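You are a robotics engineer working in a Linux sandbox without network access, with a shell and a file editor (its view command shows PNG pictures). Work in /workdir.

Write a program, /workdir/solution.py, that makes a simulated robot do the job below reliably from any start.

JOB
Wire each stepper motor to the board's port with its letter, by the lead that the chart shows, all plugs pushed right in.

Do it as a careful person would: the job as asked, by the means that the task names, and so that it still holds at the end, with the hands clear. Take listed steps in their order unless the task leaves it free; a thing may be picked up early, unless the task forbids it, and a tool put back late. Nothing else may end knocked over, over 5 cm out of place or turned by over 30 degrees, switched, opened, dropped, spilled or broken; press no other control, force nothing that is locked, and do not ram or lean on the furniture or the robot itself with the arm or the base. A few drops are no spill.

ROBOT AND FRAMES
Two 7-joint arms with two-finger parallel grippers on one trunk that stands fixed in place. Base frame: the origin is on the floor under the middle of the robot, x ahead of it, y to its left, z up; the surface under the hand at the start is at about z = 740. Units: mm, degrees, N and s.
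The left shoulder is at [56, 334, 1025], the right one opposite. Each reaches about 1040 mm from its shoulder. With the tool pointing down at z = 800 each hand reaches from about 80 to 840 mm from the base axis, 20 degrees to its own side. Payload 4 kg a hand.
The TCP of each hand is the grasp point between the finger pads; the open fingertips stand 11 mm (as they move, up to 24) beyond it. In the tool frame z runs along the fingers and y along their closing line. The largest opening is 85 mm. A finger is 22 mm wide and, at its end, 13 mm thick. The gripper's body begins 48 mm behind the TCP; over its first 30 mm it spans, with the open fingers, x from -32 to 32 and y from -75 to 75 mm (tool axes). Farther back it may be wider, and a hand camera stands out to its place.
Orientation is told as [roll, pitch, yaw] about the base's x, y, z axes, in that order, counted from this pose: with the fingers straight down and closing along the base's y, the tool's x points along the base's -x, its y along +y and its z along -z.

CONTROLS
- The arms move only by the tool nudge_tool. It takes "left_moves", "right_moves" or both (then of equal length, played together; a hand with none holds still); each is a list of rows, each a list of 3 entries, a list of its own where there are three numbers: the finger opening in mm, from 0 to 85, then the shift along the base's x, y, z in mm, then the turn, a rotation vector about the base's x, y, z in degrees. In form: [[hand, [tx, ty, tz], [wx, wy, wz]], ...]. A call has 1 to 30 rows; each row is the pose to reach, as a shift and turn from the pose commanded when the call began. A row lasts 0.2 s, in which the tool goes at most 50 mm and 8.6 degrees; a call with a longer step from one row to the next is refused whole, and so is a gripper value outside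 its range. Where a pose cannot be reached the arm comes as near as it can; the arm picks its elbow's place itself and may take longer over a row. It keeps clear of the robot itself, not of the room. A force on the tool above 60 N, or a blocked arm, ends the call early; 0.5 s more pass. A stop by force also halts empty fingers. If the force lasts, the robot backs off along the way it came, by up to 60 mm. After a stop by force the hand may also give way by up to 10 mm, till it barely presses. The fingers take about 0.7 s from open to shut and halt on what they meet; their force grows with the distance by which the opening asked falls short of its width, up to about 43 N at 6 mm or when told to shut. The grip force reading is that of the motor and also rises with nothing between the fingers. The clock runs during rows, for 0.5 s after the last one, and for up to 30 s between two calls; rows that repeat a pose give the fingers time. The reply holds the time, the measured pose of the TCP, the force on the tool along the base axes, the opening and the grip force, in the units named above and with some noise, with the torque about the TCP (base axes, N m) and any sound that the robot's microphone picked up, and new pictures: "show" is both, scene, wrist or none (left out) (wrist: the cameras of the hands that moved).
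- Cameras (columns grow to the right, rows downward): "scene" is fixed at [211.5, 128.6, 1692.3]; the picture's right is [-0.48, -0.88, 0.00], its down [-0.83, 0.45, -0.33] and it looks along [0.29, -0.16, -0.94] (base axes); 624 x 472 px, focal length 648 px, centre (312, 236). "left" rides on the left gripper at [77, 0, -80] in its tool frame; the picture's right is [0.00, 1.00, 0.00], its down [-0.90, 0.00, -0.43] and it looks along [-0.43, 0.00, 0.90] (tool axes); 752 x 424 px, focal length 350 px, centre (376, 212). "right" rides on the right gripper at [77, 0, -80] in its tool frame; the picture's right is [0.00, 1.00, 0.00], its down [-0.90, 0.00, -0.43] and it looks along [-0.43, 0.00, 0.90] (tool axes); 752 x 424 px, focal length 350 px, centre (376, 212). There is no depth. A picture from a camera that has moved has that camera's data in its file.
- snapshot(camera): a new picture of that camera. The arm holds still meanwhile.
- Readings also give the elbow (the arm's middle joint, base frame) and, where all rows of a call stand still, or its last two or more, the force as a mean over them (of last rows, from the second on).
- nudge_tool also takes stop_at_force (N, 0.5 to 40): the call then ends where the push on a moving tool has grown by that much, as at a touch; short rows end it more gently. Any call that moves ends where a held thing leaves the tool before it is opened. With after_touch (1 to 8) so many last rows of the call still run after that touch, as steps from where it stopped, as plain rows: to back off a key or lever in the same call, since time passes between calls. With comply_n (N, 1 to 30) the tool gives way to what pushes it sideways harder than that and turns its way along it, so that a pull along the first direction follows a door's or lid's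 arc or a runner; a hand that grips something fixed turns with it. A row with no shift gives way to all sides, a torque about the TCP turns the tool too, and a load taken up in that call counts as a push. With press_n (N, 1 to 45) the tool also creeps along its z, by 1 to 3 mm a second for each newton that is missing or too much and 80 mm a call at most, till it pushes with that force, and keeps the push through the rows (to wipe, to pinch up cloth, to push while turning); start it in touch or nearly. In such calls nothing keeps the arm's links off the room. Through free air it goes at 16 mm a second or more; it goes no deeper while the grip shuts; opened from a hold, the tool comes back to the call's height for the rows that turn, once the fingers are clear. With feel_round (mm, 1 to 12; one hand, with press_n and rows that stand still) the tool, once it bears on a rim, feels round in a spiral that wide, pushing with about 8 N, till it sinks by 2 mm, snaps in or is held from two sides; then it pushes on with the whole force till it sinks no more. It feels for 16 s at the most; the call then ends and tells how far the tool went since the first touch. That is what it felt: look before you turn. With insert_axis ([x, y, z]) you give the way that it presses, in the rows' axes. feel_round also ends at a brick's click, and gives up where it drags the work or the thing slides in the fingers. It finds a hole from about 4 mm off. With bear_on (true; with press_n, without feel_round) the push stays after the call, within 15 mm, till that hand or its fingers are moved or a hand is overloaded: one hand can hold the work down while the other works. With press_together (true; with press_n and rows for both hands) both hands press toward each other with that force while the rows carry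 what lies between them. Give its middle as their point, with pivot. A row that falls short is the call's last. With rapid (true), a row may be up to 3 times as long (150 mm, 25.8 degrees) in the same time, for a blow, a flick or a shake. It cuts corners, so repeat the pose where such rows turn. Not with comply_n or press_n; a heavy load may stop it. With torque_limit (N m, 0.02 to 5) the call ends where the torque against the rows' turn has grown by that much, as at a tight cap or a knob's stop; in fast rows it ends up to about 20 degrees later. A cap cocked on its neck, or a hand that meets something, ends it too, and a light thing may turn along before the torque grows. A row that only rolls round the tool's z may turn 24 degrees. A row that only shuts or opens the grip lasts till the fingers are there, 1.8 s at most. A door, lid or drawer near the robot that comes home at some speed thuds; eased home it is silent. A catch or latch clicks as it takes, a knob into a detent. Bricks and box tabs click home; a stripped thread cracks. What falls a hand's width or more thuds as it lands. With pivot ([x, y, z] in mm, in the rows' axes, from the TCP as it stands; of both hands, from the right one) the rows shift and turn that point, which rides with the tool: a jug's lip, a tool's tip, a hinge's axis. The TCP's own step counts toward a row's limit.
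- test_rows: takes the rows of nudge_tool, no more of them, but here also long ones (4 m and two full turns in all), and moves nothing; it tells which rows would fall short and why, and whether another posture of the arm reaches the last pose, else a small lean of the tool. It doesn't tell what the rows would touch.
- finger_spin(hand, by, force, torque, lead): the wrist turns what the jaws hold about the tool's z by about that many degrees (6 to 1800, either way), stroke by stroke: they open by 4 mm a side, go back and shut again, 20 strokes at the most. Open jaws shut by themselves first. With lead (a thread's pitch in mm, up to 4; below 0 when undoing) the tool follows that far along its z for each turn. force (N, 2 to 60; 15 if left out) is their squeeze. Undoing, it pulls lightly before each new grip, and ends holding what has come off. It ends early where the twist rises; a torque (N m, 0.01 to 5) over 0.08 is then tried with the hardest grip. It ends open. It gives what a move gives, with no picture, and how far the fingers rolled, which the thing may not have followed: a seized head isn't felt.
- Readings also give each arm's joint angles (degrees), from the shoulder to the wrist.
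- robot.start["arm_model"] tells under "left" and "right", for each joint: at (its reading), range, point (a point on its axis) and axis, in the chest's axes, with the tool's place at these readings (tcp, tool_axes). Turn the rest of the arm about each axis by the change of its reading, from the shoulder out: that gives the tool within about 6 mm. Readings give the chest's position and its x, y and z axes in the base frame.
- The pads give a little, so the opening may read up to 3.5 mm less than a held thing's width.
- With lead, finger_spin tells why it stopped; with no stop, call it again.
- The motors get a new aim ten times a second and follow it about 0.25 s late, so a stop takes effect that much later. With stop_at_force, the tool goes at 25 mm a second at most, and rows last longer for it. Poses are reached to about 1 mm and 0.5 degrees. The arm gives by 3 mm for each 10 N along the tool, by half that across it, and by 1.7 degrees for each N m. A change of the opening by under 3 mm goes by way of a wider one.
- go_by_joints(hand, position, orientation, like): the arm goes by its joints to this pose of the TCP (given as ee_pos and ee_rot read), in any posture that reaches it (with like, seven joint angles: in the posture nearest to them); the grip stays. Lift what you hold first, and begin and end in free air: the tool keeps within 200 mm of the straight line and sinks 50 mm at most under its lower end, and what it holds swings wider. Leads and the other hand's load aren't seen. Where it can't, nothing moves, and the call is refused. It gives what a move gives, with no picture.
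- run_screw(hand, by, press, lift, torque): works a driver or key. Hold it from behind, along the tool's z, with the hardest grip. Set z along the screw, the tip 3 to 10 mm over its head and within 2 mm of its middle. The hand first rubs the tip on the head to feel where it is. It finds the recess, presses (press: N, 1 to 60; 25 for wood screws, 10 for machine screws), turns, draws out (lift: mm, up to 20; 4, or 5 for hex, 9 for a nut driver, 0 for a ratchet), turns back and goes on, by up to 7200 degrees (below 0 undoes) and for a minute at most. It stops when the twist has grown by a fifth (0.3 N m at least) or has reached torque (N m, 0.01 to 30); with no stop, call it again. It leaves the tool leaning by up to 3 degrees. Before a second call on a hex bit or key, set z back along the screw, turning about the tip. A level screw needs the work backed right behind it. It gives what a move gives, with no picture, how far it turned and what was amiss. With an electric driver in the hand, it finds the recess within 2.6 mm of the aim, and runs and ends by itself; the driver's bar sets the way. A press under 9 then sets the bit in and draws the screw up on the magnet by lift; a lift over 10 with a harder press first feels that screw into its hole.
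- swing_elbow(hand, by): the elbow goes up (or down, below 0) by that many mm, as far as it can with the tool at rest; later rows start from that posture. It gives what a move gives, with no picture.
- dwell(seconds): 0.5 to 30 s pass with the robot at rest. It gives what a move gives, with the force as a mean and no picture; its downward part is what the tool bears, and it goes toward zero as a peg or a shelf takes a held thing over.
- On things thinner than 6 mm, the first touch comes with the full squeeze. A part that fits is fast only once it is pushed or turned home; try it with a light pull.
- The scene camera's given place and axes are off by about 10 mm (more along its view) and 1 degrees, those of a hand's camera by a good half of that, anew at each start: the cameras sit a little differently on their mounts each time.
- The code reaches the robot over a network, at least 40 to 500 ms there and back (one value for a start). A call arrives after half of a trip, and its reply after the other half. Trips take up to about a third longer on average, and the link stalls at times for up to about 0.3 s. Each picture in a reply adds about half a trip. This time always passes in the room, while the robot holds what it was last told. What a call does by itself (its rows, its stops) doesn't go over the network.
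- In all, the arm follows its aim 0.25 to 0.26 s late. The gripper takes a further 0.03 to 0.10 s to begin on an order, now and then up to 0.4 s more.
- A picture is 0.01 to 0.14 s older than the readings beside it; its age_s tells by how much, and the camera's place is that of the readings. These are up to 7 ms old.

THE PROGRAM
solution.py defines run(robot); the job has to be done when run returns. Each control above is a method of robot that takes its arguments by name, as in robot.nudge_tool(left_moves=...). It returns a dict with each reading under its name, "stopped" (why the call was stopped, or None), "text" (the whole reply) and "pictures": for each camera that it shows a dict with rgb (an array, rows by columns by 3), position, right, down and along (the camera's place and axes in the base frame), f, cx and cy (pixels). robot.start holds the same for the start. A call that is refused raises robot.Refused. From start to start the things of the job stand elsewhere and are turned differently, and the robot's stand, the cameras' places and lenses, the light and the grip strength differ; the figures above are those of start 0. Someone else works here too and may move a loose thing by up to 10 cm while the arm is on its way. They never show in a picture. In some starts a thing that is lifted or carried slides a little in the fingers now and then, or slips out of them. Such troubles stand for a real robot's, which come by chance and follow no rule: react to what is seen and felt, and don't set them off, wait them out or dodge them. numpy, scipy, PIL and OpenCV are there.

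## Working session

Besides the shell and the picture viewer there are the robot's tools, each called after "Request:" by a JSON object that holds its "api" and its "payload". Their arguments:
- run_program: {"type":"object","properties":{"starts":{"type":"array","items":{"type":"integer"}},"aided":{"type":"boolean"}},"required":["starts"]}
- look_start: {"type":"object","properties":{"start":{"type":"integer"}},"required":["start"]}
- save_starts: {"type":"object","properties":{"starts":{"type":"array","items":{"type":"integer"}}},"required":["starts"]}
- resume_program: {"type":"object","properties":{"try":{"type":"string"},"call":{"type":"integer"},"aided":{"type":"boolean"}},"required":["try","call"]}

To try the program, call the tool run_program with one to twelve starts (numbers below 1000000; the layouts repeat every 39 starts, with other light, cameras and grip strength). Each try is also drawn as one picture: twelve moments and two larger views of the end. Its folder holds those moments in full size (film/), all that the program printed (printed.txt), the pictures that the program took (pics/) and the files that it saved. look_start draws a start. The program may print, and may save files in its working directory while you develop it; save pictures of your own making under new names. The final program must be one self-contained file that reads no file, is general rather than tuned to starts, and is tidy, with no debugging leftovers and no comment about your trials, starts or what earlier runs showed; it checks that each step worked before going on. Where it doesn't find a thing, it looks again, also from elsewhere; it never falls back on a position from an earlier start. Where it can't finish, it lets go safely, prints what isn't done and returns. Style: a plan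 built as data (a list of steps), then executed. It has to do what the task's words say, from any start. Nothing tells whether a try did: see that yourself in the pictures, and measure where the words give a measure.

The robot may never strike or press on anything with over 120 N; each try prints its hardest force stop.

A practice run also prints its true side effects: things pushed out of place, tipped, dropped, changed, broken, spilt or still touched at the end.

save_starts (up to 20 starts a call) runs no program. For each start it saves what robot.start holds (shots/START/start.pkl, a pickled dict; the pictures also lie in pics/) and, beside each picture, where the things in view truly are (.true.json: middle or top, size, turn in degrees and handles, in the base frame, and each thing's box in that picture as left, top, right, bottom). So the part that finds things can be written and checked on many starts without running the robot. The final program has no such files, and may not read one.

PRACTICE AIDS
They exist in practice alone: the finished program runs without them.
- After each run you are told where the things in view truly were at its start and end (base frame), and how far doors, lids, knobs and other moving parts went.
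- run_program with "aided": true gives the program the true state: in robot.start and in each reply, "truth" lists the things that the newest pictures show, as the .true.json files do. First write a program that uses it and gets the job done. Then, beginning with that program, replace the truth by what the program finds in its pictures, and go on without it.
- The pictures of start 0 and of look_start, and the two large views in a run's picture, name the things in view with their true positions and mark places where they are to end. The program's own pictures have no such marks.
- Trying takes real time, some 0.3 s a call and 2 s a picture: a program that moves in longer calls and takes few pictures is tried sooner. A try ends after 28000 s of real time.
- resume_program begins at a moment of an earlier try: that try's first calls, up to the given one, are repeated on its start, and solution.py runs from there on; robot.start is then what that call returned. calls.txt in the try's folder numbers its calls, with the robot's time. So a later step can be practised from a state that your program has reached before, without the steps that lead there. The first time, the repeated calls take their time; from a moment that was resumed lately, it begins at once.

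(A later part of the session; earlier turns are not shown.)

```bash
cd /workdir && sed -n 1,520p solution.py
```

```text
"""Wires four stepper motors to the main board with the leads that the chart shows.

Frames: the base frame is the robot's.  The rig frame has its origin on the bench under the middle of the row of
sockets, x along that row to the right, y into the sockets and z up.  A plug's frame has its origin in the middle
of the coloured body, x toward the tip and z through a broad face.  Lengths are in mm, angles in degrees.
"""
import itertools
from collections import Counter
from contextlib import suppress
from dataclasses import dataclass, field, replace
from functools import cached_property, lru_cache, partial

import cv2
import numpy as np
from scipy.optimize import least_squares
from scipy.spatial.transform import Rotation

BENCH_Z = 740.0
UP = np.array([0.0, 0.0, 1.0])


# ---------------------------------------------------------------- geometry

def unit(v):
    return v / max(np.linalg.norm(v), 1e-9)


def wrap(angle):
    return (angle + 180.0) % 360.0 - 180.0


def turn(vector):
    """Rotation matrix of a rotation vector in degrees."""
    return cv2.Rodrigues(np.radians(np.asarray(vector, float)))[0]


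def turn_of(matrix):
    return Rotation.from_matrix(matrix).as_rotvec(degrees=True)


def heading(v):
    return float(np.degrees(np.arctan2(v[1], v[0])))


class Pose:
    """A rigid placement: point = R @ local + p."""

    def __init__(self, p=(0, 0, 0), R=None):
        self.p = np.array(p, float)
        self.R = np.eye(3) if R is None else np.array(R, float)

    def __matmul__(self, other):
        return Pose(self.p + self.R @ other.p, self.R @ other.R)

    def __call__(self, points):
        return np.asarray(points, float) @ self.R.T + self.p

    def inverse(self):
        return Pose(-self.R.T @ self.p, self.R.T)

    def local(self, points):
        return (np.asarray(points, float) - self.p) @ self.R

    def shifted(self, shift):
        return Pose(self.p + shift, self.R)

    def nudged(self, x):
        """Moved by x[:3] and turned by x[3:6] in its own axes."""
        return self @ Pose(x[:3], turn(x[3:6]))

    def toward(self, other, share):
        return Pose(self.p + share * (other.p - self.p), turn(share * turn_of(other.R @ self.R.T)) @ self.R)

    def gap(self, other):
        return float(np.linalg.norm(other.p - self.p)), float(np.linalg.norm(turn_of(other.R @ self.R.T)))


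def flat_pose(x, y, z, yaw):
    return Pose((x, y, z), turn((0, 0, yaw)))


# ---------------------------------------------------------------- pictures

@dataclass
class Sight:
    """What ties a camera's pictures to the rig frame: the rig's pose and the error of the camera's mounting."""
    rig: Pose = field(default_factory=lambda: Pose((0, 0, BENCH_Z)))
    mount: np.ndarray = field(default_factory=lambda: np.zeros(6))


class Picture:
    """One picture; its geometry works in the rig frame.  `opening` is that of the fingers in view."""

    def __init__(self, data, sight, opening=None, holding=False):
        self.sight, self.opening, self.holding = sight, opening, holding
        axes = np.stack([np.asarray(data[k], float) for k in ("right", "down", "along")], 1)
        self.stated = Pose(data["position"], Rotation.from_matrix(axes).as_matrix())
        self.f, self.centre = float(data["f"]), np.array([data["cx"], data["cy"]], float) - 0.5
        self.rgb = cv2.GaussianBlur(balanced(np.asarray(data["rgb"])), (0, 0), 0.7)
        self.size = np.array(self.rgb.shape[1::-1])

    @property
    def pose(self):
        return self.sight.rig.inverse() @ self.stated.nudged(self.sight.mount)

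    def project(self, points, pose=None):
        q = (pose or self.pose).local(points)
        return self.centre + self.f * q[..., :2] / np.maximum(q[..., 2:], 1.0)

    def rays(self, pixels, pose=None):
        q = (np.asarray(pixels, float) - self.centre) / self.f
        return np.concatenate([q, np.ones_like(q[..., :1])], -1) @ (pose or self.pose).R.T

    def on_level(self, pixels, z):
        rays, eye = self.rays(pixels), self.pose.p
        return eye + rays * ((z - eye[2]) / np.minimum(rays[..., 2:], -1e-3))

    def inside(self, pixels, margin=3):
        return np.all((pixels >= margin) & (pixels <= self.size - 1 - margin), -1)

    @cached_property
    def masks(self):
        hue, sat, val = cv2.split(cv2.cvtColor(self.rgb / 255.0, cv2.COLOR_RGB2HSV))
        masks = {
            "red": ((hue > 345) | (hue < 10)) & (sat > 0.45) & (val > 0.3),
            "yellow": (hue > 44) & (hue < 68) & (sat > 0.45) & (val > 0.22),
            "green": (hue > 100) & (hue < 143) & (sat > 0.35) & (val > 0.2),
            "blue": (hue > 205) & (hue < 235) & (sat > 0.42) & (val > 0.22),
            "orange": (hue > 12) & (hue < 28) & (sat > 0.68) & (val > 0.2),
            "wood": (hue > 26) & (hue < 43) & (sat > 0.3) & (sat < 0.7) & (val > 0.2),
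            "circuit": (hue > 115) & (hue < 175) & (sat > 0.3) & (val > 0.1) & (val < 0.55),
            "white": (sat < 0.25) & (val > 1.15 * cv2.blur(val, (41, 41))),
            "black": val < 0.3,
        }
        return {name: mask.astype(np.float32) for name, mask in masks.items()}

    @cached_property
    def open_view(self):
        """1 where the picture shows the room, 0 where the hand, or what it holds, may be in the way."""
        view = np.ones(self.rgb.shape[:2], np.float32)
        if self.opening is None:
            return view
        half, tip = self.opening / 2, finger_reach(self.opening)
        parts = [((-12, 12), (half - 1, half + 11), (tip - 40, tip + 2)),
                 ((-15, 15), (half - 3, half + 20), (tip - 62, tip - 30)),
                 ((-15, 15), (half + 10, half + 36), (tip - 62, tip - 42)),
                 ((-15, 15), (50, 72), (-60, -42))]
        if self.holding:
            parts.append(((-20, 28), (0, half), (tip - 14, tip + 4)))
        camera = CAMERA_IN_TOOL.nudged(self.sight.mount)
        for side, part in itertools.product((-1, 1), parts):
            corners = self.project(np.array(list(itertools.product(*part))) * (1, side, 1), camera)
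            cv2.fillConvexPoly(view, cv2.convexHull(np.round(corners).astype(np.int32)), 0.0)
        return view


def balanced(rgb):
    """The picture as floats, scaled so that its greyish parts have no cast and a set brightness."""
    pixels = rgb[: rgb.shape[0] * 2 // 3: 4, ::4].reshape(-1, 3).astype(np.float32)
    high = pixels.max(1)
    greyish = pixels[(high - pixels.min(1) < 0.25 * high) & (high > 55) & (high < 250)]
    grey = np.median(greyish, 0) if len(greyish) > 200 else np.full(3, 140.0)
    return (rgb * (140.0 / grey)).astype(np.float32)


def sample(image, pixels):
    """Bilinear samples of an image at an array of pixels; zero outside it."""
    flat = pixels.reshape(-1, 2)
    padded = np.zeros((len(flat) // 1024 * 1024 + 1024, 2), np.float32)
    padded[:len(flat)] = np.clip(flat, -9, 9999)
    out = cv2.remap(image, padded.reshape(-1, 1024, 2), None, cv2.INTER_LINEAR, borderMode=cv2.BORDER_CONSTANT)
    return out.reshape((-1,) + image.shape[2:])[:len(flat)].reshape(pixels.shape[:-1] + image.shape[2:])


def evidence(pictures, layers, points, unknown):
    """How much the pictures, one layer each, show at points in space; `unknown` where none sees them."""
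    total, weight = 0.02 * unknown, 0.02
    for picture, layer in zip(pictures, layers):
        pixels = picture.project(points)
        seen = sample(picture.open_view, pixels)
        total, weight = total + seen * sample(layer, pixels), weight + seen
    return total / weight


# ---------------------------------------------------------------- shapes of the hand, the rig and the plugs

COLOURS = ("red", "green", "blue", "yellow")
SHADES = {
    "white": (215, 215, 205), "slot": (35, 38, 45), "wood": (185, 145, 90), "orange": (190, 80, 25),
    "steel": (170, 172, 178), "black": (30, 30, 30), "circuit": (35, 85, 60), "bench": (135, 140, 142),
    "red": (195, 55, 50), "green": (65, 160, 75), "blue": (50, 100, 185), "yellow": (225, 200, 50),
}
SOCKET_X = (-195.0, -125.0, -54.0, -18.0, 18.0, 54.0, 125.0, 195.0)
MOTORS, PORTS = (0, 1, 6, 7), (2, 3, 4, 5)
SOCKET_Z = 40.0
BENCH_CORNER = np.array([-300.0, -257.0])   # its left and its front edge
SEATED_Y = -12.0                # a plug's middle when it is right in
ENTRY_Y = -20.5                 # and when its tip meets the socket's face
PLUG_HALF = np.array([12.0, 7.5, 6.5])
BOOT_END = -21.0
CABLE_RADIUS = 2.0
CABLE_LENGTH = 324.0
WRIST_BEHIND_TCP = 309.5
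TOOL_DOWN = np.diag([-1.0, 1.0, -1.0])
CAMERA_IN_TOOL = Pose((77, 0, -80), Rotation.from_matrix([[0, -0.902, -0.431], [1, 0, 0], [0, -0.431, 0.902]]).as_matrix())


class Model:
    """Boxes (low corner, high corner, material, the axes whose edges are fitted) in a thing's own frame."""

    def __init__(self, boxes, spacing=3.0):
        self.low = np.array([b[0] for b in boxes], float)
        self.high = np.array([b[1] for b in boxes], float)
        self.shade = np.array([SHADES[b[2]] for b in boxes], float)
        points, tangents, owners = [], [], []
        for (index, (low, high, _, fitted)), axis in itertools.product(enumerate(boxes), range(3)):
            length = high[axis] - low[axis]
            if "xyz"[axis] not in fitted or length < 3.0:
                continue
            inset = 0.15 if length < 60 else 0.04
            along = low[axis] + length * np.linspace(inset, 1 - inset, int(np.clip(length / spacing, 3, 30)))
            for point in itertools.product(*[along if k == axis else (low[k], high[k]) for k in range(3)]):
                points.append(point)
                tangents.append(np.eye(3)[axis])
                owners.append(index)
        self.points, self.tangents, self.owners = np.array(points), np.array(tangents), np.array(owners)

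    def cast(self, eye, rays):
        """For each ray: how far it goes, the box that it meets (-1 for none) and the axis of the face."""
        inverse = (1.0 / np.where(abs(rays) < 1e-9, 1e-9, rays))[:, None]
        a, b = (self.low - eye) * inverse, (self.high - eye) * inverse
        enter = np.minimum(a, b)
        near = enter.max(-1)
        near = np.where((near < np.maximum(a, b).min(-1)) & (near > 0), near, np.inf)
        box, row = near.argmin(1), np.arange(len(rays))
        return near[row, box], np.where(np.isfinite(near[row, box]), box, -1), enter[row, box].argmax(-1)

    def meets(self, points, margin):
        near = points[np.all((points > self.low.min(0) - margin) & (points < self.high.max(0) + margin), 1), None]
        return bool(np.any(np.all((near > self.low - margin) & (near < self.high + margin), -1)))


def block(x, half_x, y0, y1, z0, z1, material, fitted=""):
    return (x - half_x, y0, z0), (x + half_x, y1, z1), material, fitted


def rig_boxes():
    boxes = [block(0, 239.5, -1.2, 98.3, -5, 12.3, "wood", "xyz"),
             block(0, 79.9, 3.2, 88.1, 29.5, 31.1, "circuit", "xyz"),
             block(0, 75, 0, 3, 12, 33.3, "black")]
    for index, x in enumerate(SOCKET_X):
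        boxes.append(block(x, 6.4, -0.02, 0, SOCKET_Z - 3.13, SOCKET_Z + 3.13, "slot", "xyz"))
        if index in MOTORS:
            boxes += [block(x, 10.54, 0, 14.6, 30.9, 48.3, "white", "xyz"),
                      block(x, 24.5, 10.2, 57.3, 12, 30.2, "orange", "xyz"),
                      block(x, 21, 12, 54, 30, 39, "steel"), block(x, 21, 12, 54, 39, 65, "black"),
                      block(x, 21, 12, 54, 65, 74, "steel"), block(x, 8, 25, 41, 74, 96, "steel"),
                      block(x, 10, 11.9, 12, 48, 67, "white")]
        else:
            boxes += [block(x, 10.54, 0, 15.3, 31.4, 48.9, "white", "xyz"),
                      block(x, 10.2, -0.02, 0, 11, 32.8, "white", "xyz"),
                      block(x, 8, 26, 44, 31, 46, "black")]
    return boxes


def plug_model(colour, body_edges):
    return Model([((-11.7, -7.2, -6.2), (11.7, 7.2, 6.2), colour, body_edges),
                  ((11.7, -5.5, -2.2), (19.9, 5.5, 2.2), "white", "xyz"),
                  ((BOOT_END, -3.4, -3.4), (-11.7, 3.4, 3.4), "black", ""),
                  ((-45, -3, -3), (BOOT_END, 3, 3), colour, "")], 1.5)


RIG = Model(rig_boxes() + [block(0, 900, -400, 400, -20, 0, "bench")])
PLUGS = {colour: plug_model(colour, "xyz") for colour in COLOURS}
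HELD_PLUGS = {colour: plug_model(colour, "y") for colour in COLOURS}    # the pads hide the other edges


def finger_reach(opening):
    """How far the fingertips stand beyond the TCP."""
    return float(np.interp(opening, (15, 20, 30, 40, 50, 70, 85), (24.3, 24.1, 23.6, 22.6, 21.1, 16.4, 11.0)))


@lru_cache
def hand_points(opening):
    """Points on the outside of the hand, its camera and the wrist, in the tool frame."""
    tip, half = finger_reach(opening), opening / 2
    outline = np.array([(-200, 48, 48), (-140, 48, 48), (-85, 70, 40), (-48, max(68, half + 33), 32),
                        (tip - 46, half + 36, 20), (tip - 29, half + 13, 12), (tip - 8, half + 13, 11), (tip, half + 9, 11)])
    points = []
    for z in np.r_[np.arange(tip, -90, -4.0), np.arange(-95, -200, -15.0)]:
        wide, deep = (np.interp(z, outline[:, 0], outline[:, k]) for k in (1, 2))
        for side, share in itertools.product((-1, 1), np.linspace(-1, 1, 5)):
            points += [(share * min(deep, 14), side * wide, z), (side * deep, share * min(wide, 42), z)]
    points += itertools.product((60, 80, 100), (-20, 0, 20), (-68, -90, -115))
    points += itertools.product((60, 100, 135), (-45, 0, 45), (-150, -200))
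    points += itertools.product((-62, 0, 62), (-62, 0, 62), (-WRIST_BEHIND_TCP + 50, -WRIST_BEHIND_TCP - 50))
    return np.array(points)


# ---------------------------------------------------------------- fitting shapes to the edges in pictures

def expected_edges(picture, model, pose, margin):
    """The model's edge points that the picture should show: points, pixels, normals and the step in colour."""
    view = pose.inverse() @ picture.pose
    pixels = picture.project(model.points, view)
    keep = picture.inside(pixels, margin) & (view.local(model.points)[:, 2] > 30)
    keep[keep] = model.cast(view.p, model.points[keep] - view.p)[0] > 0.997
    points, pixels, owners = model.points[keep], pixels[keep], model.owners[keep]
    along = picture.project(points + model.tangents[keep], view) - pixels
    normals = along[:, ::-1] * (1, -1) / np.maximum(np.linalg.norm(along, axis=1, keepdims=True), 1e-6)
    shades, faces = [], []
    for offset in (-0.8, 0.8, -2.0, 2.0):
        _, box, axis = model.cast(view.p, picture.rays(pixels + offset * normals, view))
        light = np.where(abs(pose.R[2, axis]) > 0.7, 1.0, 0.55)
        shades.append(np.where(box[:, None] >= 0, model.shade[box] * light[:, None], 0.8 * np.array(SHADES["bench"])))
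        faces.append(np.where(box >= 0, box * 3 + axis, -1))
    steps = shades[1] - shades[0]
    keep = (faces[0] == faces[2]) & (faces[1] == faces[3]) & ((faces[0] // 3 == owners) | (faces[1] // 3 == owners))
    keep &= np.linalg.norm(steps, axis=1) > 55
    return points[keep], pixels[keep], normals[keep], steps[keep]


def step_strength(change, steps):
    """How well changes of colour (point, place, channel) agree with each point's expected step."""
    agree = np.einsum("nkc,nc->nk", change, steps / np.linalg.norm(steps, axis=1, keepdims=True))
    return agree - 0.5 * np.sqrt(np.maximum(np.square(change).sum(-1) - agree ** 2, 0))


def match_edges(picture, model, pose, reach, search=0, in_hand=False):
    """Finds the model's edges within `reach` pixels, after the best common shift of up to `search` pixels.

    Returns the model's points, the edges' normals, the pixels found, and how many were looked for.
    """
    points, pixels, normals, steps = expected_edges(picture, model, pose, reach + 4)
    if not in_hand:
        free = np.min([sample(picture.open_view, pixels + k * normals) for k in (-reach, 0, reach)], 0) > 0.5
        points, pixels, normals, steps = points[free], pixels[free], normals[free], steps[free]
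    if len(points) == 0:
        return points, normals, pixels, 0
    if search:
        shifts = np.array(list(itertools.product(np.arange(-search, search + 0.1, 1.5), repeat=2)))
        some = slice(None, None, len(points) // 400 + 1)
        at, across = pixels[some, None] + shifts, 1.5 * normals[some, None]
        change = sample(picture.rgb, at + across) - sample(picture.rgb, at - across)
        pixels = pixels + shifts[np.clip(step_strength(change, steps[some]), -10, 50).sum(0).argmax()]
    offsets = np.arange(-reach - 1.0, reach + 1.01, 0.5)
    line = pixels[:, None] + offsets[:, None] * normals[:, None]
    profile = sum(sample(picture.rgb, line + s * normals[:, None, ::-1] * (1, -1)) for s in (-1, 0, 1)) / 3
    slope = step_strength(profile[:, 2:] - profile[:, :-2], steps)
    peaks = (slope[:, 1:-1] >= slope[:, :-2]) & (slope[:, 1:-1] > slope[:, 2:])
    nearness = np.exp(-0.5 * (offsets[2:-2] / (1.2 * reach)) ** 2)
    best, row = (slope[:, 1:-1] * peaks * nearness).argmax(1), np.arange(len(points))
    a, b, c = slope[row, best], slope[row, best + 1], slope[row, best + 2]
    shift = offsets[best + 2] + 0.25 * (a - c) / np.minimum(a - 2 * b + c, -1e-6)
    good = peaks[row, best] & (b > np.maximum(0.05 * np.linalg.norm(steps, axis=1), 4.0))
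    return points[good], normals[good], (pixels + shift[:, None] * normals)[good], len(points)


def edge_errors(picture, pose, match):
    points, normals, found, _ = match
    return ((picture.project(pose(points)) - found) * normals).sum(1)


def agreement(picture, pose, match):
    """The share of the edges looked for that lie where the pose puts them."""
    return float(np.sum(abs(edge_errors(picture, pose, match)) < 1.0)) / max(match[3], 12)


def solve(errors, start, prior):
    """Robust least squares on pixel errors, with a Gaussian prior given as its scaled residuals."""
    def residuals(x):
        e = errors(x)
        return np.r_[0.7 * np.sign(e) * np.sqrt(np.log1p((e / 0.7) ** 2)), prior(x)]
    return least_squares(residuals, start, diff_step=None, max_nfev=15).x


def fit_pose(pictures, model, pose, spread, search=0, in_hand=False):
    """Refines a thing's pose, trusted to `spread` along and about its own axes; also each picture's agreement."""
    x, spread = np.zeros(6), np.asarray(spread, float)
    for reach in (3, 2, 2):
        matches = [match_edges(p, model, pose.nudged(x), reach, search, in_hand) for p in pictures]
        x = solve(lambda x: np.concatenate([edge_errors(p, pose.nudged(x), m) for p, m in zip(pictures, matches)]),
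                  x, lambda x: x / spread)
        search = 0
    return pose.nudged(x), [agreement(p, pose.nudged(x), m) for p, m in zip(pictures, matches)]


def spot_rig(pictures, centre, extent, cell, yaws):
    """Rough pose of the rig in the pictures' frame, from its plan view of wood, orange and circuit board."""
    xs, ys = (np.arange(c - extent, c + extent, cell) for c in centre)
    grid = np.stack(np.meshgrid(xs, ys, [22.0], indexing="ij"), -1)[:, :, 0]
    seen = sum(sample(np.dstack([p.masks[k] for k in ("wood", "orange", "circuit")]), p.project(grid)) for p in pictures)
    seen = np.sqrt(cv2.GaussianBlur(seen, (0, 0), 1.0))
    half = int(290 / cell)
    span = np.arange(-half, half + 1) * cell
    around = np.stack(np.meshgrid(span, span, [0.0], indexing="ij"), -1)[:, :, 0]
    best = (-1.0, None)
    for yaw in yaws:
        x, y, _ = np.moveaxis(flat_pose(0, 0, 0, yaw).local(around), -1, 0)
        plank = (abs(x) < 240) & (y > -4) & (y < 98)
        circuit = (abs(x) < 81) & (y > 10) & (y < 92)
        mounts = (abs(abs(abs(x) - 160) - 35) < 26) & (y > 5) & (y < 58)
        plan = np.dstack([plank & ~circuit & ~mounts, mounts, circuit]).astype(np.float32)
        margin = (abs(x) < 270) & (y > -35) & (y < 130)
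        plan -= margin[..., None] * plan.sum((0, 1)) / margin.sum()
        match = cv2.matchTemplate(seen, plan, cv2.TM_CCORR) / np.square(plan).sum()
        i, j = np.unravel_index(match.argmax(), match.shape)
        if match[i, j] > best[0]:
            best = (float(match[i, j]), flat_pose(xs[i + half], ys[j + half], 0, yaw))
    return best


def calibrate(sight, pictures):
    """Fits the rig's pose and the camera's mounting to the pictures, of which the last is new; their agreements."""
    for reach, search in ((5, 21), (5, 0), (3, 0), (2, 0)):
        rig = sight.rig
        matches = [match_edges(p, RIG, Pose(), reach, search if p is pictures[-1] else 0) for p in pictures]

        def errors(x):
            sight.rig, sight.mount = rig @ flat_pose(x[0], x[1], 0, x[2]), x[3:]
            return np.concatenate([edge_errors(p, Pose(), m) for p, m in zip(pictures, matches)]) / (reach / 2)

        errors(solve(errors, np.r_[0, 0, 0, sight.mount], lambda x: x[3:] / (5, 5, 7, 0.6, 0.6, 0.6)))
    return [agreement(p, Pose(), m) for p, m in zip(pictures, matches)]


# ---------------------------------------------------------------- finding the leads

TRACE_STEP = 8.0


@dataclass
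class Plug:
    colour: str
    pose: Pose
    score: float                # 0 where it is only supposed from its cable's end
    cable: np.ndarray = None    # points along its half of the lead, from the boot on

    @property
    def yaw(self):
        """Its heading, counted so that turning it to 90 never takes the wrist past its stop."""
        return wrap(heading(self.pose.R[:, 0]) - 90) + 90

    @property
    def upright(self):
        """Its pose without the roll about its length."""
        ahead = self.pose.R[:, 0]
        across = unit(np.cross(UP, ahead))
        return Pose(self.pose.p, np.stack([ahead, across, np.cross(ahead, across)], 1))

    @property
    def socket(self):
        """The socket that it is in, right in or not."""
        x, y, z = self.pose.p
        index = int(np.argmin(abs(np.array(SOCKET_X) - x)))
        is_in = abs(x - SOCKET_X[index]) < 5 and abs(z - SOCKET_Z) < 6 and -24 < y < -6 and abs(self.yaw - 90) < 20
        return index if is_in and self.score else None

    @property
    def is_home(self):
        return self.socket is not None and self.pose.p[1] > SEATED_Y - 1.5

    @property
    def is_doubtful(self):
        """Whether, though home, it sits a little short or askew, or does not look as a seated plug should."""
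        return self.pose.p[1] < SEATED_Y - 0.7 or abs(self.yaw - 90) > 5 or self.score < 1.45

    def body_points(self):
        return self.pose(list(itertools.product(np.linspace(-10, 18, 8), (-5.5, 0, 5.5), (-4.5, 4.5))))


def overhang(points):
    """How far points lie beyond the bench's edge; below zero on the bench."""
    return (BENCH_CORNER - points[..., :2]).max(-1)


def plug_seeds(picture, colour):
    """Pixels where a patch of the colour, over the work area, is too wide to be a cable."""
    mask = cv2.morphologyEx(picture.masks[colour].astype(np.uint8), cv2.MORPH_CLOSE, np.ones((3, 3), np.uint8))
    width = cv2.GaussianBlur(cv2.distanceTransform(mask, cv2.DIST_L2, 5), (0, 0), 1.5)
    rows, columns = np.nonzero((width >= cv2.dilate(width, np.ones((9, 9), np.uint8))) & (width > 1.5))
    pixels = np.stack([columns, rows], 1).astype(float)
    places = picture.on_level(pixels, 10.0)
    half_width = width[rows, columns] * picture.pose.local(places)[:, 2] / picture.f
    keep = (half_width > 3.2) & (half_width < 20) & (overhang(places) < 25) & (places[:, 0] < 460) & (places[:, 1] < 110)
    return pixels[keep][np.argsort(-half_width[keep])][:8]


def plug_likeness(pictures, colour, places, yaws):
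    """How much the pictures look like a level plug at each place (rows) with each yaw (columns)."""
    parts = ((colour, 1.0, list(itertools.product((-9, -4.5, 0, 4.5, 9), (-4.5, 0, 4.5), (6,))) + [(-7, 0, -3), (7, 0, -3)]),
             (colour, -0.6, list(itertools.product((-8, 0, 8), (-13, 13), (0,))) + [(18, -4, 0), (18, 4, 0)]),
             ("white", 0.4, list(itertools.product((15.5, 18), (-1.5, 1.5), (2,)))),
             ("black", 0.4, [(-15.5, 0, 1.5), (-18, 0, 1.5)]))
    turns = np.array([turn((0, 0, yaw)) for yaw in yaws])
    score = 0.0
    for name, weight, points in parts:
        spots = places[:, None, None] + np.einsum("aij,nj->ani", turns, np.array(points, float))
        score = score + weight * evidence(pictures, [p.masks[name] for p in pictures], spots, 0.3).mean(-1)
    return score


def search_plug(pictures, colour, centres, radius):
    """The likeliest level pose of a plug near any of some places, and its likeness."""
    for step, yaws in ((radius / 2, np.arange(0, 360, 15.0)), (1.0, np.arange(-12, 12.1, 4.0))):
        if step == 1.0:
            yaws, offsets = yaws + yaw, itertools.product(np.arange(-3, 3.1), np.arange(-3, 3.1), (-4, -2, 0, 2, 4))
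        else:
            offsets = itertools.product(step * np.arange(-2, 3), step * np.arange(-2, 3), (0,))
        places = (centres[:, None] + np.array(list(offsets))).reshape(-1, 3)
        places = np.unique(np.maximum(places, (-np.inf, -np.inf, PLUG_HALF[2])), axis=0)
        score = plug_likeness(pictures, colour, places, yaws) - 0.002 * places[:, 2:]
        i, j = np.unravel_index(score.argmax(), score.shape)
        centres, yaw = places[i:i + 1], yaws[j]
    return flat_pose(*centres[0], yaw), float(score[i, j])


def fit_in_socket(pictures, colour, socket, y):
    """The fit of a plug that is about that far into a socket, and may be skewed about its tip."""
    tip = flat_pose(SOCKET_X[socket], y + 20, SOCKET_Z, 90)
```

```bash
cd /workdir && cat src/e_leads.py | sed -n 85,189p; cat src/f_read.py src/g_arm.py
```

```text
        places = np.unique(np.maximum(places, (-np.inf, -np.inf, PLUG_HALF[2])), axis=0)
        score = plug_likeness(pictures, colour, places, yaws) - 0.002 * places[:, 2:]
        i, j = np.unravel_index(score.argmax(), score.shape)
        centres, yaw = places[i:i + 1], yaws[j]
    return flat_pose(*centres[0], yaw), float(score[i, j])


def fit_in_socket(pictures, colour, socket, y):
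    """The fit of a plug that is about that far into a socket, and may be skewed about its tip."""
    tip = flat_pose(SOCKET_X[socket], y + 20, SOCKET_Z, 90)
    skewed = [tip.nudged((0, 0, 0, 0, 0, skew)).nudged((-20, 0, 0, 0, 0, 0)) for skew in np.arange(-15, 15.1, 1.5)]
    rear = list(itertools.product(np.linspace(-11.3, 0, 4), (-6.8, 6.8), (-5.8, 5.8)))
    layers = [cv2.GaussianBlur(p.masks[colour], (0, 0), 1.0) for p in pictures]
    shown = evidence(pictures, layers, np.array([pose(rear) for pose in skewed]), 0.5).mean(1)
    return fit_pose(pictures, PLUGS[colour], skewed[shown.argmax()], (2, 0.3, 0.1, 1, 1, 2))


def fit_plug(pictures, colour, level):
    """A plug's pose from a rough level one: in a socket, or lying flat, on its side or on an edge."""
    socket = Plug(colour, level, 1.0).socket
    if socket is not None:
        depths = [y for y in np.arange(SEATED_Y + 0.5, -22, -3.0) if abs(y - level.p[1]) < 7]
        return max((fit_in_socket(pictures, colour, socket, y) for y in depths), key=lambda fit: np.mean(fit[1]))[0]
    best, to_beat = level, -1.0
    for roll in (0, 90, 30, -30, 60, -60):
        if roll == 90 or to_beat < 0.9:
            pose, agreements = fit_pose(pictures, PLUGS[colour], level.nudged((0, 0, 0, roll, 0, 0)), (3, 3, 3, 5, 5, 5))
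            if np.mean(agreements) > to_beat:
                best, to_beat = pose, np.mean(agreements) + 0.04
    return best


def find_plugs(pictures, colour):
    """Both plugs of one colour, or none."""
    found = []
    for picture in pictures:
        for pixel in plug_seeds(picture, colour):
            if any(s > 1.2 and np.linalg.norm(picture.project(p.p) - pixel) < 12 for p, s in found):
                continue
            centres = np.array([picture.on_level(pixel, z) for z in (6.5, 13, 20, 27, 34, SOCKET_Z, 47, 56)])
            found.append(search_plug(pictures, colour, centres, 5.0))
    plugs = []
    for level, score in sorted(found, key=lambda f: -f[1]):
        apart = all(np.linalg.norm(level.p - p.pose.p) > 16 for p in plugs)
        on_plain_bench = overhang(level.p) < -15 and (level.p[1] < 0 or abs(level.p[0]) > 245)
        if score > (0.85 if on_plain_bench else 1.4) and apart and len(plugs) < 2:
            plugs.append(Plug(colour, fit_plug(pictures, colour, level), score))
    for plug in plugs:
        plug.cable = trace_cable(pictures, plug, CABLE_LENGTH / len(plugs))
    if len(plugs) == 1:
        line, middle = plugs[0].cable, len(plugs[0].cable) // 2
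        end = flat_pose(*line[-1, :2], PLUG_HALF[2], heading(line[-1] - line[-3])).nudged((-BOOT_END, 0, 0, 0, 0, 0))
        plugs[0].cable = line[:middle + 1]
        plugs.append(Plug(colour, end, 0.0, line[:middle - 1:-1]))
    return plugs


def trace_cable(pictures, plug, length):
    """Follows a cable in space from a plug's boot, by a beam search over smooth curves, as far as it shows."""
    layers = [cv2.GaussianBlur(p.masks[plug.colour], (0, 0), 1.6) for p in pictures]
    paths, scores = plug.pose([(BOOT_END, 0, 0)])[None], np.zeros(1)
    back = -plug.pose.R[:, 0]
    angles = np.array([[np.arctan2(back[1], back[0]), np.arcsin(back[2])]])
    bends = np.radians(list(itertools.product((-22, -14, -8, -3, 0, 3, 8, 14, 22), (-8, 0, 8))))
    for _ in range(int(np.ceil(length / TRACE_STEP))):
        parent = np.repeat(np.arange(len(paths)), len(bends))
        bend = np.tile(bends, (len(paths), 1))
        yaw, pitch = (angles[parent] + bend).T
        last = paths[parent, -1]
        pitch = np.maximum(pitch, np.arcsin(np.clip((CABLE_RADIUS - last[:, 2]) / TRACE_STEP, -1, 1)))
        ahead = last + TRACE_STEP * np.stack([np.cos(yaw) * np.cos(pitch), np.sin(yaw) * np.cos(pitch), np.sin(pitch)], 1)
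        seen = evidence(pictures, layers, np.stack([ahead, (ahead + last) / 2]), 0.3).mean(0)
        score = scores[parent] + seen - 1.2 * bend[:, 0] ** 2 - 2.5 * bend[:, 1] ** 2 - 0.003 * ahead[:, 2]
        order = np.argsort(-score)
        cells = np.round(np.c_[ahead / (1.5, 1.5, 2.5), yaw / 0.12][order]).astype(int)
        order = order[np.sort(np.unique(cells, axis=0, return_index=True)[1])[:150]]
        paths = np.concatenate([paths[parent[order]], ahead[order, None]], 1)
        scores, angles = score[order], np.stack([yaw, pitch], 1)[order]
    borne_out = np.cumsum(evidence(pictures, layers, paths[0], 0.3) - 0.2)
    return paths[0, :max(9, borne_out.argmax() + 2)]


def densely(points, count=4):
    at = np.arange((len(points) - 1) * count + 1) / count
    return np.stack([np.interp(at, np.arange(len(points)), points[:, k]) for k in range(3)], 1)


def lead_points(plugs):
    """Points, each good for a cable's radius, that fill the given plugs and their cables."""
    return np.concatenate([np.zeros((0, 3))] + [part for p in plugs for part in (densely(p.cable), p.body_points())])


def lies_under(pictures, lower, upper):
    """Whether the lead with the plugs `lower` passes under the one with the plugs `upper` more than over it."""
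    votes = 0.0
    for a, b in itertools.product(lower, upper):
        mine, other = (densely(np.r_[p.pose([(15, 0, 0), (0, 0, 0)]), p.cable], 6) for p in (a, b))
        gaps = np.linalg.norm(mine[:, None, :2] - other[None, :, :2], axis=2)
        spots = mine[gaps.min(1) < 1.5]
        if len(spots):
            shown = [evidence(pictures, [p.masks[q.colour] for p in pictures], spots, 0.0).mean() for q in (a, b)]
            votes += shown[1] - shown[0]
    return votes > 0.15


# ---------------------------------------------------------------- reading the labels and the chart

LETTERS = "XYZE"
STROKES = {
    "X": (((-1, -1), (1, 1)), ((-1, 1), (1, -1))),
    "Y": (((-1, 1), (0, -0.15), (1, 1)), ((0, -0.15), (0, -1))),
    "Z": (((-0.9, 1), (0.9, 1), (-0.9, -1), (0.9, -1)),),
    "E": (((0.85, 1), (-0.8, 1), (-0.8, -1), (0.85, -1)), ((-0.8, 0), (0.75, 0))),
}
LEGEND_Z = 76.0
CHART_SLOPE = 58.0


@lru_cache
def letter_template(letter):
    """The letter, dark on light and 24 pixels high."""
    image = np.full((31, 29), 255, np.uint8)
    for stroke in STROKES[letter]:
        cv2.polylines(image, [np.round(np.array(stroke) * (8.5, -10.5) + (14, 15)).astype(np.int32)], False, 0, 3)
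    return cv2.GaussianBlur(image.astype(np.float32), (0, 0), 1.8)


def letter_scores(pictures, centre, right, up, height):
    """How like each letter the print at a place is, as a mean that favours the pictures that show it large."""
    total, weight = np.zeros(len(LETTERS)), 1e-3
    across, down = np.meshgrid(np.arange(-18, 19) * height / 24, np.arange(-19, 20) * height / 24)
    points = np.asarray(centre, float) + across[..., None] * right - down[..., None] * up
    for picture in pictures:
        pixels = picture.project(points)
        facing = (picture.pose.p - centre) @ np.cross(right, up) > 0
        if facing and sample(picture.open_view, pixels).min() > 0.5:
            patch = sample(picture.rgb, pixels).mean(-1)
            size = cv2.contourArea(pixels[[0, 0, -1, -1], [0, -1, -1, 0]].astype(np.float32))
            total += size * np.array([cv2.matchTemplate(patch, letter_template(c), cv2.TM_CCOEFF_NORMED).max() for c in LETTERS])
            weight += size
    return total / weight


def assign_letters(places, scores):
    """Which place bears which letter, given each place's scores; None unless the reading is plain."""
    scores = np.array(scores)
    orders = sorted(itertools.permutations(range(len(LETTERS))), key=lambda o: -scores[range(len(o)), o].sum())
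    best, second = (scores[range(len(order)), order] for order in orders[:2])
    trace("   letters", orders[0], best.round(2), round(best.sum() - second.sum(), 2))  #DBG
    if best.min() < 0.4 or best.sum() - second.sum() < 0.1:
        return None
    return {LETTERS[k]: place for k, place in zip(orders[0], places)}


def read_motors(pictures):
    """The socket of each letter's motor, from the labels on the motors' fronts."""
    right = np.array([1.0, 0, 0])
    return assign_letters(MOTORS, [letter_scores(pictures, (SOCKET_X[k], 11.9, 58), right, UP, 11.5) for k in MOTORS])


def read_ports(pictures):
    """The socket of each letter's port, from the labels on top of the ports."""
    right, up = np.eye(3)[:2]
    return assign_letters(PORTS, [letter_scores(pictures, (SOCKET_X[k], 8.2, 48.9), right, up, 9.2) for k in PORTS])


def find_swatch(picture, colour):
    """The legend's square of a colour: the lowest such square on the chart behind the rig."""
    _, _, stats, centres = cv2.connectedComponentsWithStats(picture.masks[colour].astype(np.uint8))
    squares = []
    for (_, _, wide, high, area), pixel in zip(stats[1:], centres[1:]):
        place = picture.on_level(pixel, LEGEND_Z)
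        side = np.sqrt(area) * picture.pose.local(place)[2] / picture.f
        if 110 < place[1] < 330 and 12 < side < 22 and area > 0.6 * max(wide, high) ** 2:
            squares.append(place)
    return min(squares, key=lambda place: place[1], default=None)


def read_chart(pictures):
    """The colour of each letter's lead, from the letter that follows each swatch in the chart's legend."""
    readings = {colour: [np.zeros(len(LETTERS))] for colour in COLOURS}
    for picture in pictures:
        swatches = {c: place for c in COLOURS if (place := find_swatch(picture, c)) is not None}
        if len(swatches) < 2:
            continue
        right = unit(max(swatches.values(), key=lambda s: s[0]) - min(swatches.values(), key=lambda s: s[0]))
        up = turn(CHART_SLOPE * right) @ np.cross(UP, right)
        for colour, place in swatches.items():
            readings[colour].append(letter_scores([picture], place + 17 * right, right, up, 10.4))
    return assign_letters(COLOURS, [max(readings[colour], key=max) for colour in COLOURS])


# ---------------------------------------------------------------- moving the arm

WORKING_POSTURE = [0, 45, -40, 60, -150, -80, 0]    # the wrist bent backward, so that it can roll both ways
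REACH = (275.0, 718.0)                              # from the shoulder to the wrist
ROWS_A_CALL = 28
SHOULDERS = {"left": (56, 334, 0), "right": (56, -334, 0)}    # in the chest's frame


class Setback(Exception):
    """A step did not do what it should."""


class Outdated(Exception):
    """The leads no longer lie as the plan took them to."""


def tool_turn(yaw, lean=0.0, roll=0.0):
    """Fingers down and the camera behind them as seen along `yaw`; the hand leans back, and to the right."""
    return Rotation.from_euler("xyz", (roll, -lean, yaw), degrees=True).as_matrix() @ TOOL_DOWN


def in_steps(start, way, step, swing=8.0):
    """Poses along straight lines through the way's poses, at most `step` mm and `swing` degrees apart."""
    poses = []
    for last, pose in zip([start] + way, way):
        distance, angle = last.gap(pose)
        count = int(max(distance / step, angle / swing)) + 1
        poses += [last.toward(pose, k / count) for k in range(1, count + 1)]
    return poses


class Arm:
    """An arm and its camera.  Poses are those of the TCP in the rig frame."""

    def __init__(self, robot, hand, sight):
        self.robot, self.hand, self.sight = robot, hand, sight
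        self.reading, self.opening, self.sounds = robot.start, 85.0, []
        chest = Pose(robot.start["chest position"], np.transpose(robot.start["chest axes"]))
        self.shoulder = chest(SHOULDERS[hand])

    @property
    def pose(self):
        roll, pitch, yaw = self.reading[self.hand + "_ee_rot"]
        return self.sight.rig.inverse() @ Pose(self.reading[self.hand + "_ee_pos"], tool_turn(yaw, -pitch, roll))

    @property
    def width(self):
        return self.reading[self.hand + "_opening"]

    @property
    def in_posture(self):
        joints = self.reading[self.hand + "_joint angles"]
        return abs(joints[4]) > 80 and joints[5] < 0

    def note(self, reading):
        """Takes in a reply; whether its call ran to the end."""
        self.reading = reading
        self.sounds += [line for line in reading["text"].lower().splitlines() if line.startswith("heard")]
        debug_call(self)  #DBG
        return not reading["stopped"]

    def heard(self, sound):
        return any(sound in line for line in self.sounds)

    def reaches(self, pose, margin=0.0):
        wrist = (self.sight.rig @ pose)((0, 0, -WRIST_BEHIND_TCP))
        return REACH[0] + margin < np.linalg.norm(wrist - self.shoulder) < REACH[1] - margin

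    def rows(self, start, poses):
        """The argument of a call that goes from `start` through the poses."""
        R = self.sight.rig.R
        return {self.hand + "_moves": [
            [float(self.opening), (R @ (pose.p - start.p)).tolist(), (R @ turn_of(pose.R @ start.R.T)).tolist()] for pose in poses]}

    def can_follow(self, way):
        text = self.robot.test_rows(**self.rows(self.pose, in_steps(self.pose, way, 600, 100)))["text"]
        trace("   test", self.hand, text[:400].replace("\n", " | ")) if "every row is in reach" not in text else None  #DBG
        return "every row is in reach" in text

    def move(self, way, step=45.0, opening=None, settle=0, show=False, **options):
        """Goes through the poses, then stands for `settle` rows; whether nothing stopped it."""
        self.opening = self.opening if opening is None else opening
        start = self.pose
        poses = in_steps(start, way, step)
        poses += poses[-1:] * settle
        while poses:
            part, poses = poses[:ROWS_A_CALL], poses[ROWS_A_CALL:]
            shown = {"show": "wrist"} if show and not poses else {}
            if not self.note(self.robot.nudge_tool(**self.rows(start, part), **shown, **options)):
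                return False
            start = part[-1]
        return True

    def set_fingers(self, opening):
        self.move([self.pose], opening=opening, settle=1 if opening else 2)

    def go(self, way, **options):
        """A move that has to arrive."""
        if not self.move(way, **options):
            raise Setback(f"the arm stopped on its way ({self.reading['stopped']})")
        distance, angle = self.pose.gap(way[-1])
        if distance > 18 or angle > 6:
            raise Setback("the arm fell short of its aim")

    def look(self, way, holding=False, **options):
        """Goes along the way and takes a picture at its end."""
        self.go(way, settle=2, show=True, **options)
        return Picture(self.reading["pictures"][self.hand], self.sight, self.opening, holding)

    def take_posture(self, pose):
        """Goes by the joints into the posture for the work, at or near a pose in free air."""
        for shift in (0, 0, 0), (0, -40, 70), (100, 0, 30), (-100, 0, 30), (0, -100, 0):
            aim = self.sight.rig @ pose.shifted(shift)
            angles = Rotation.from_matrix(aim.R @ TOOL_DOWN).as_euler("xyz", degrees=True)
            with suppress(self.robot.Refused):
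                return self.note(self.robot.go_by_joints(hand=self.hand, position=aim.p.tolist(), orientation=angles.tolist(),
                                                         like=WORKING_POSTURE))
        raise Setback("the arm cannot take its posture")

    def viewpoint(self, eye, yaw, lean):
        """The pose that puts the camera at `eye`, drawn back toward the shoulder as far as the reach asks."""
        R = tool_turn(yaw, lean)
        pose = Pose(np.asarray(eye, float) - R @ CAMERA_IN_TOOL.p, R)
        outward = self.sight.rig.R.T @ unit((self.sight.rig(pose.p) - self.shoulder) * (1, 1, 0))
        shifts = sorted(np.arange(-200, 201, 10.0), key=abs)
        return next((p for p in (pose.shifted(s * outward) for s in shifts) if self.reaches(p, 10)), pose)
```

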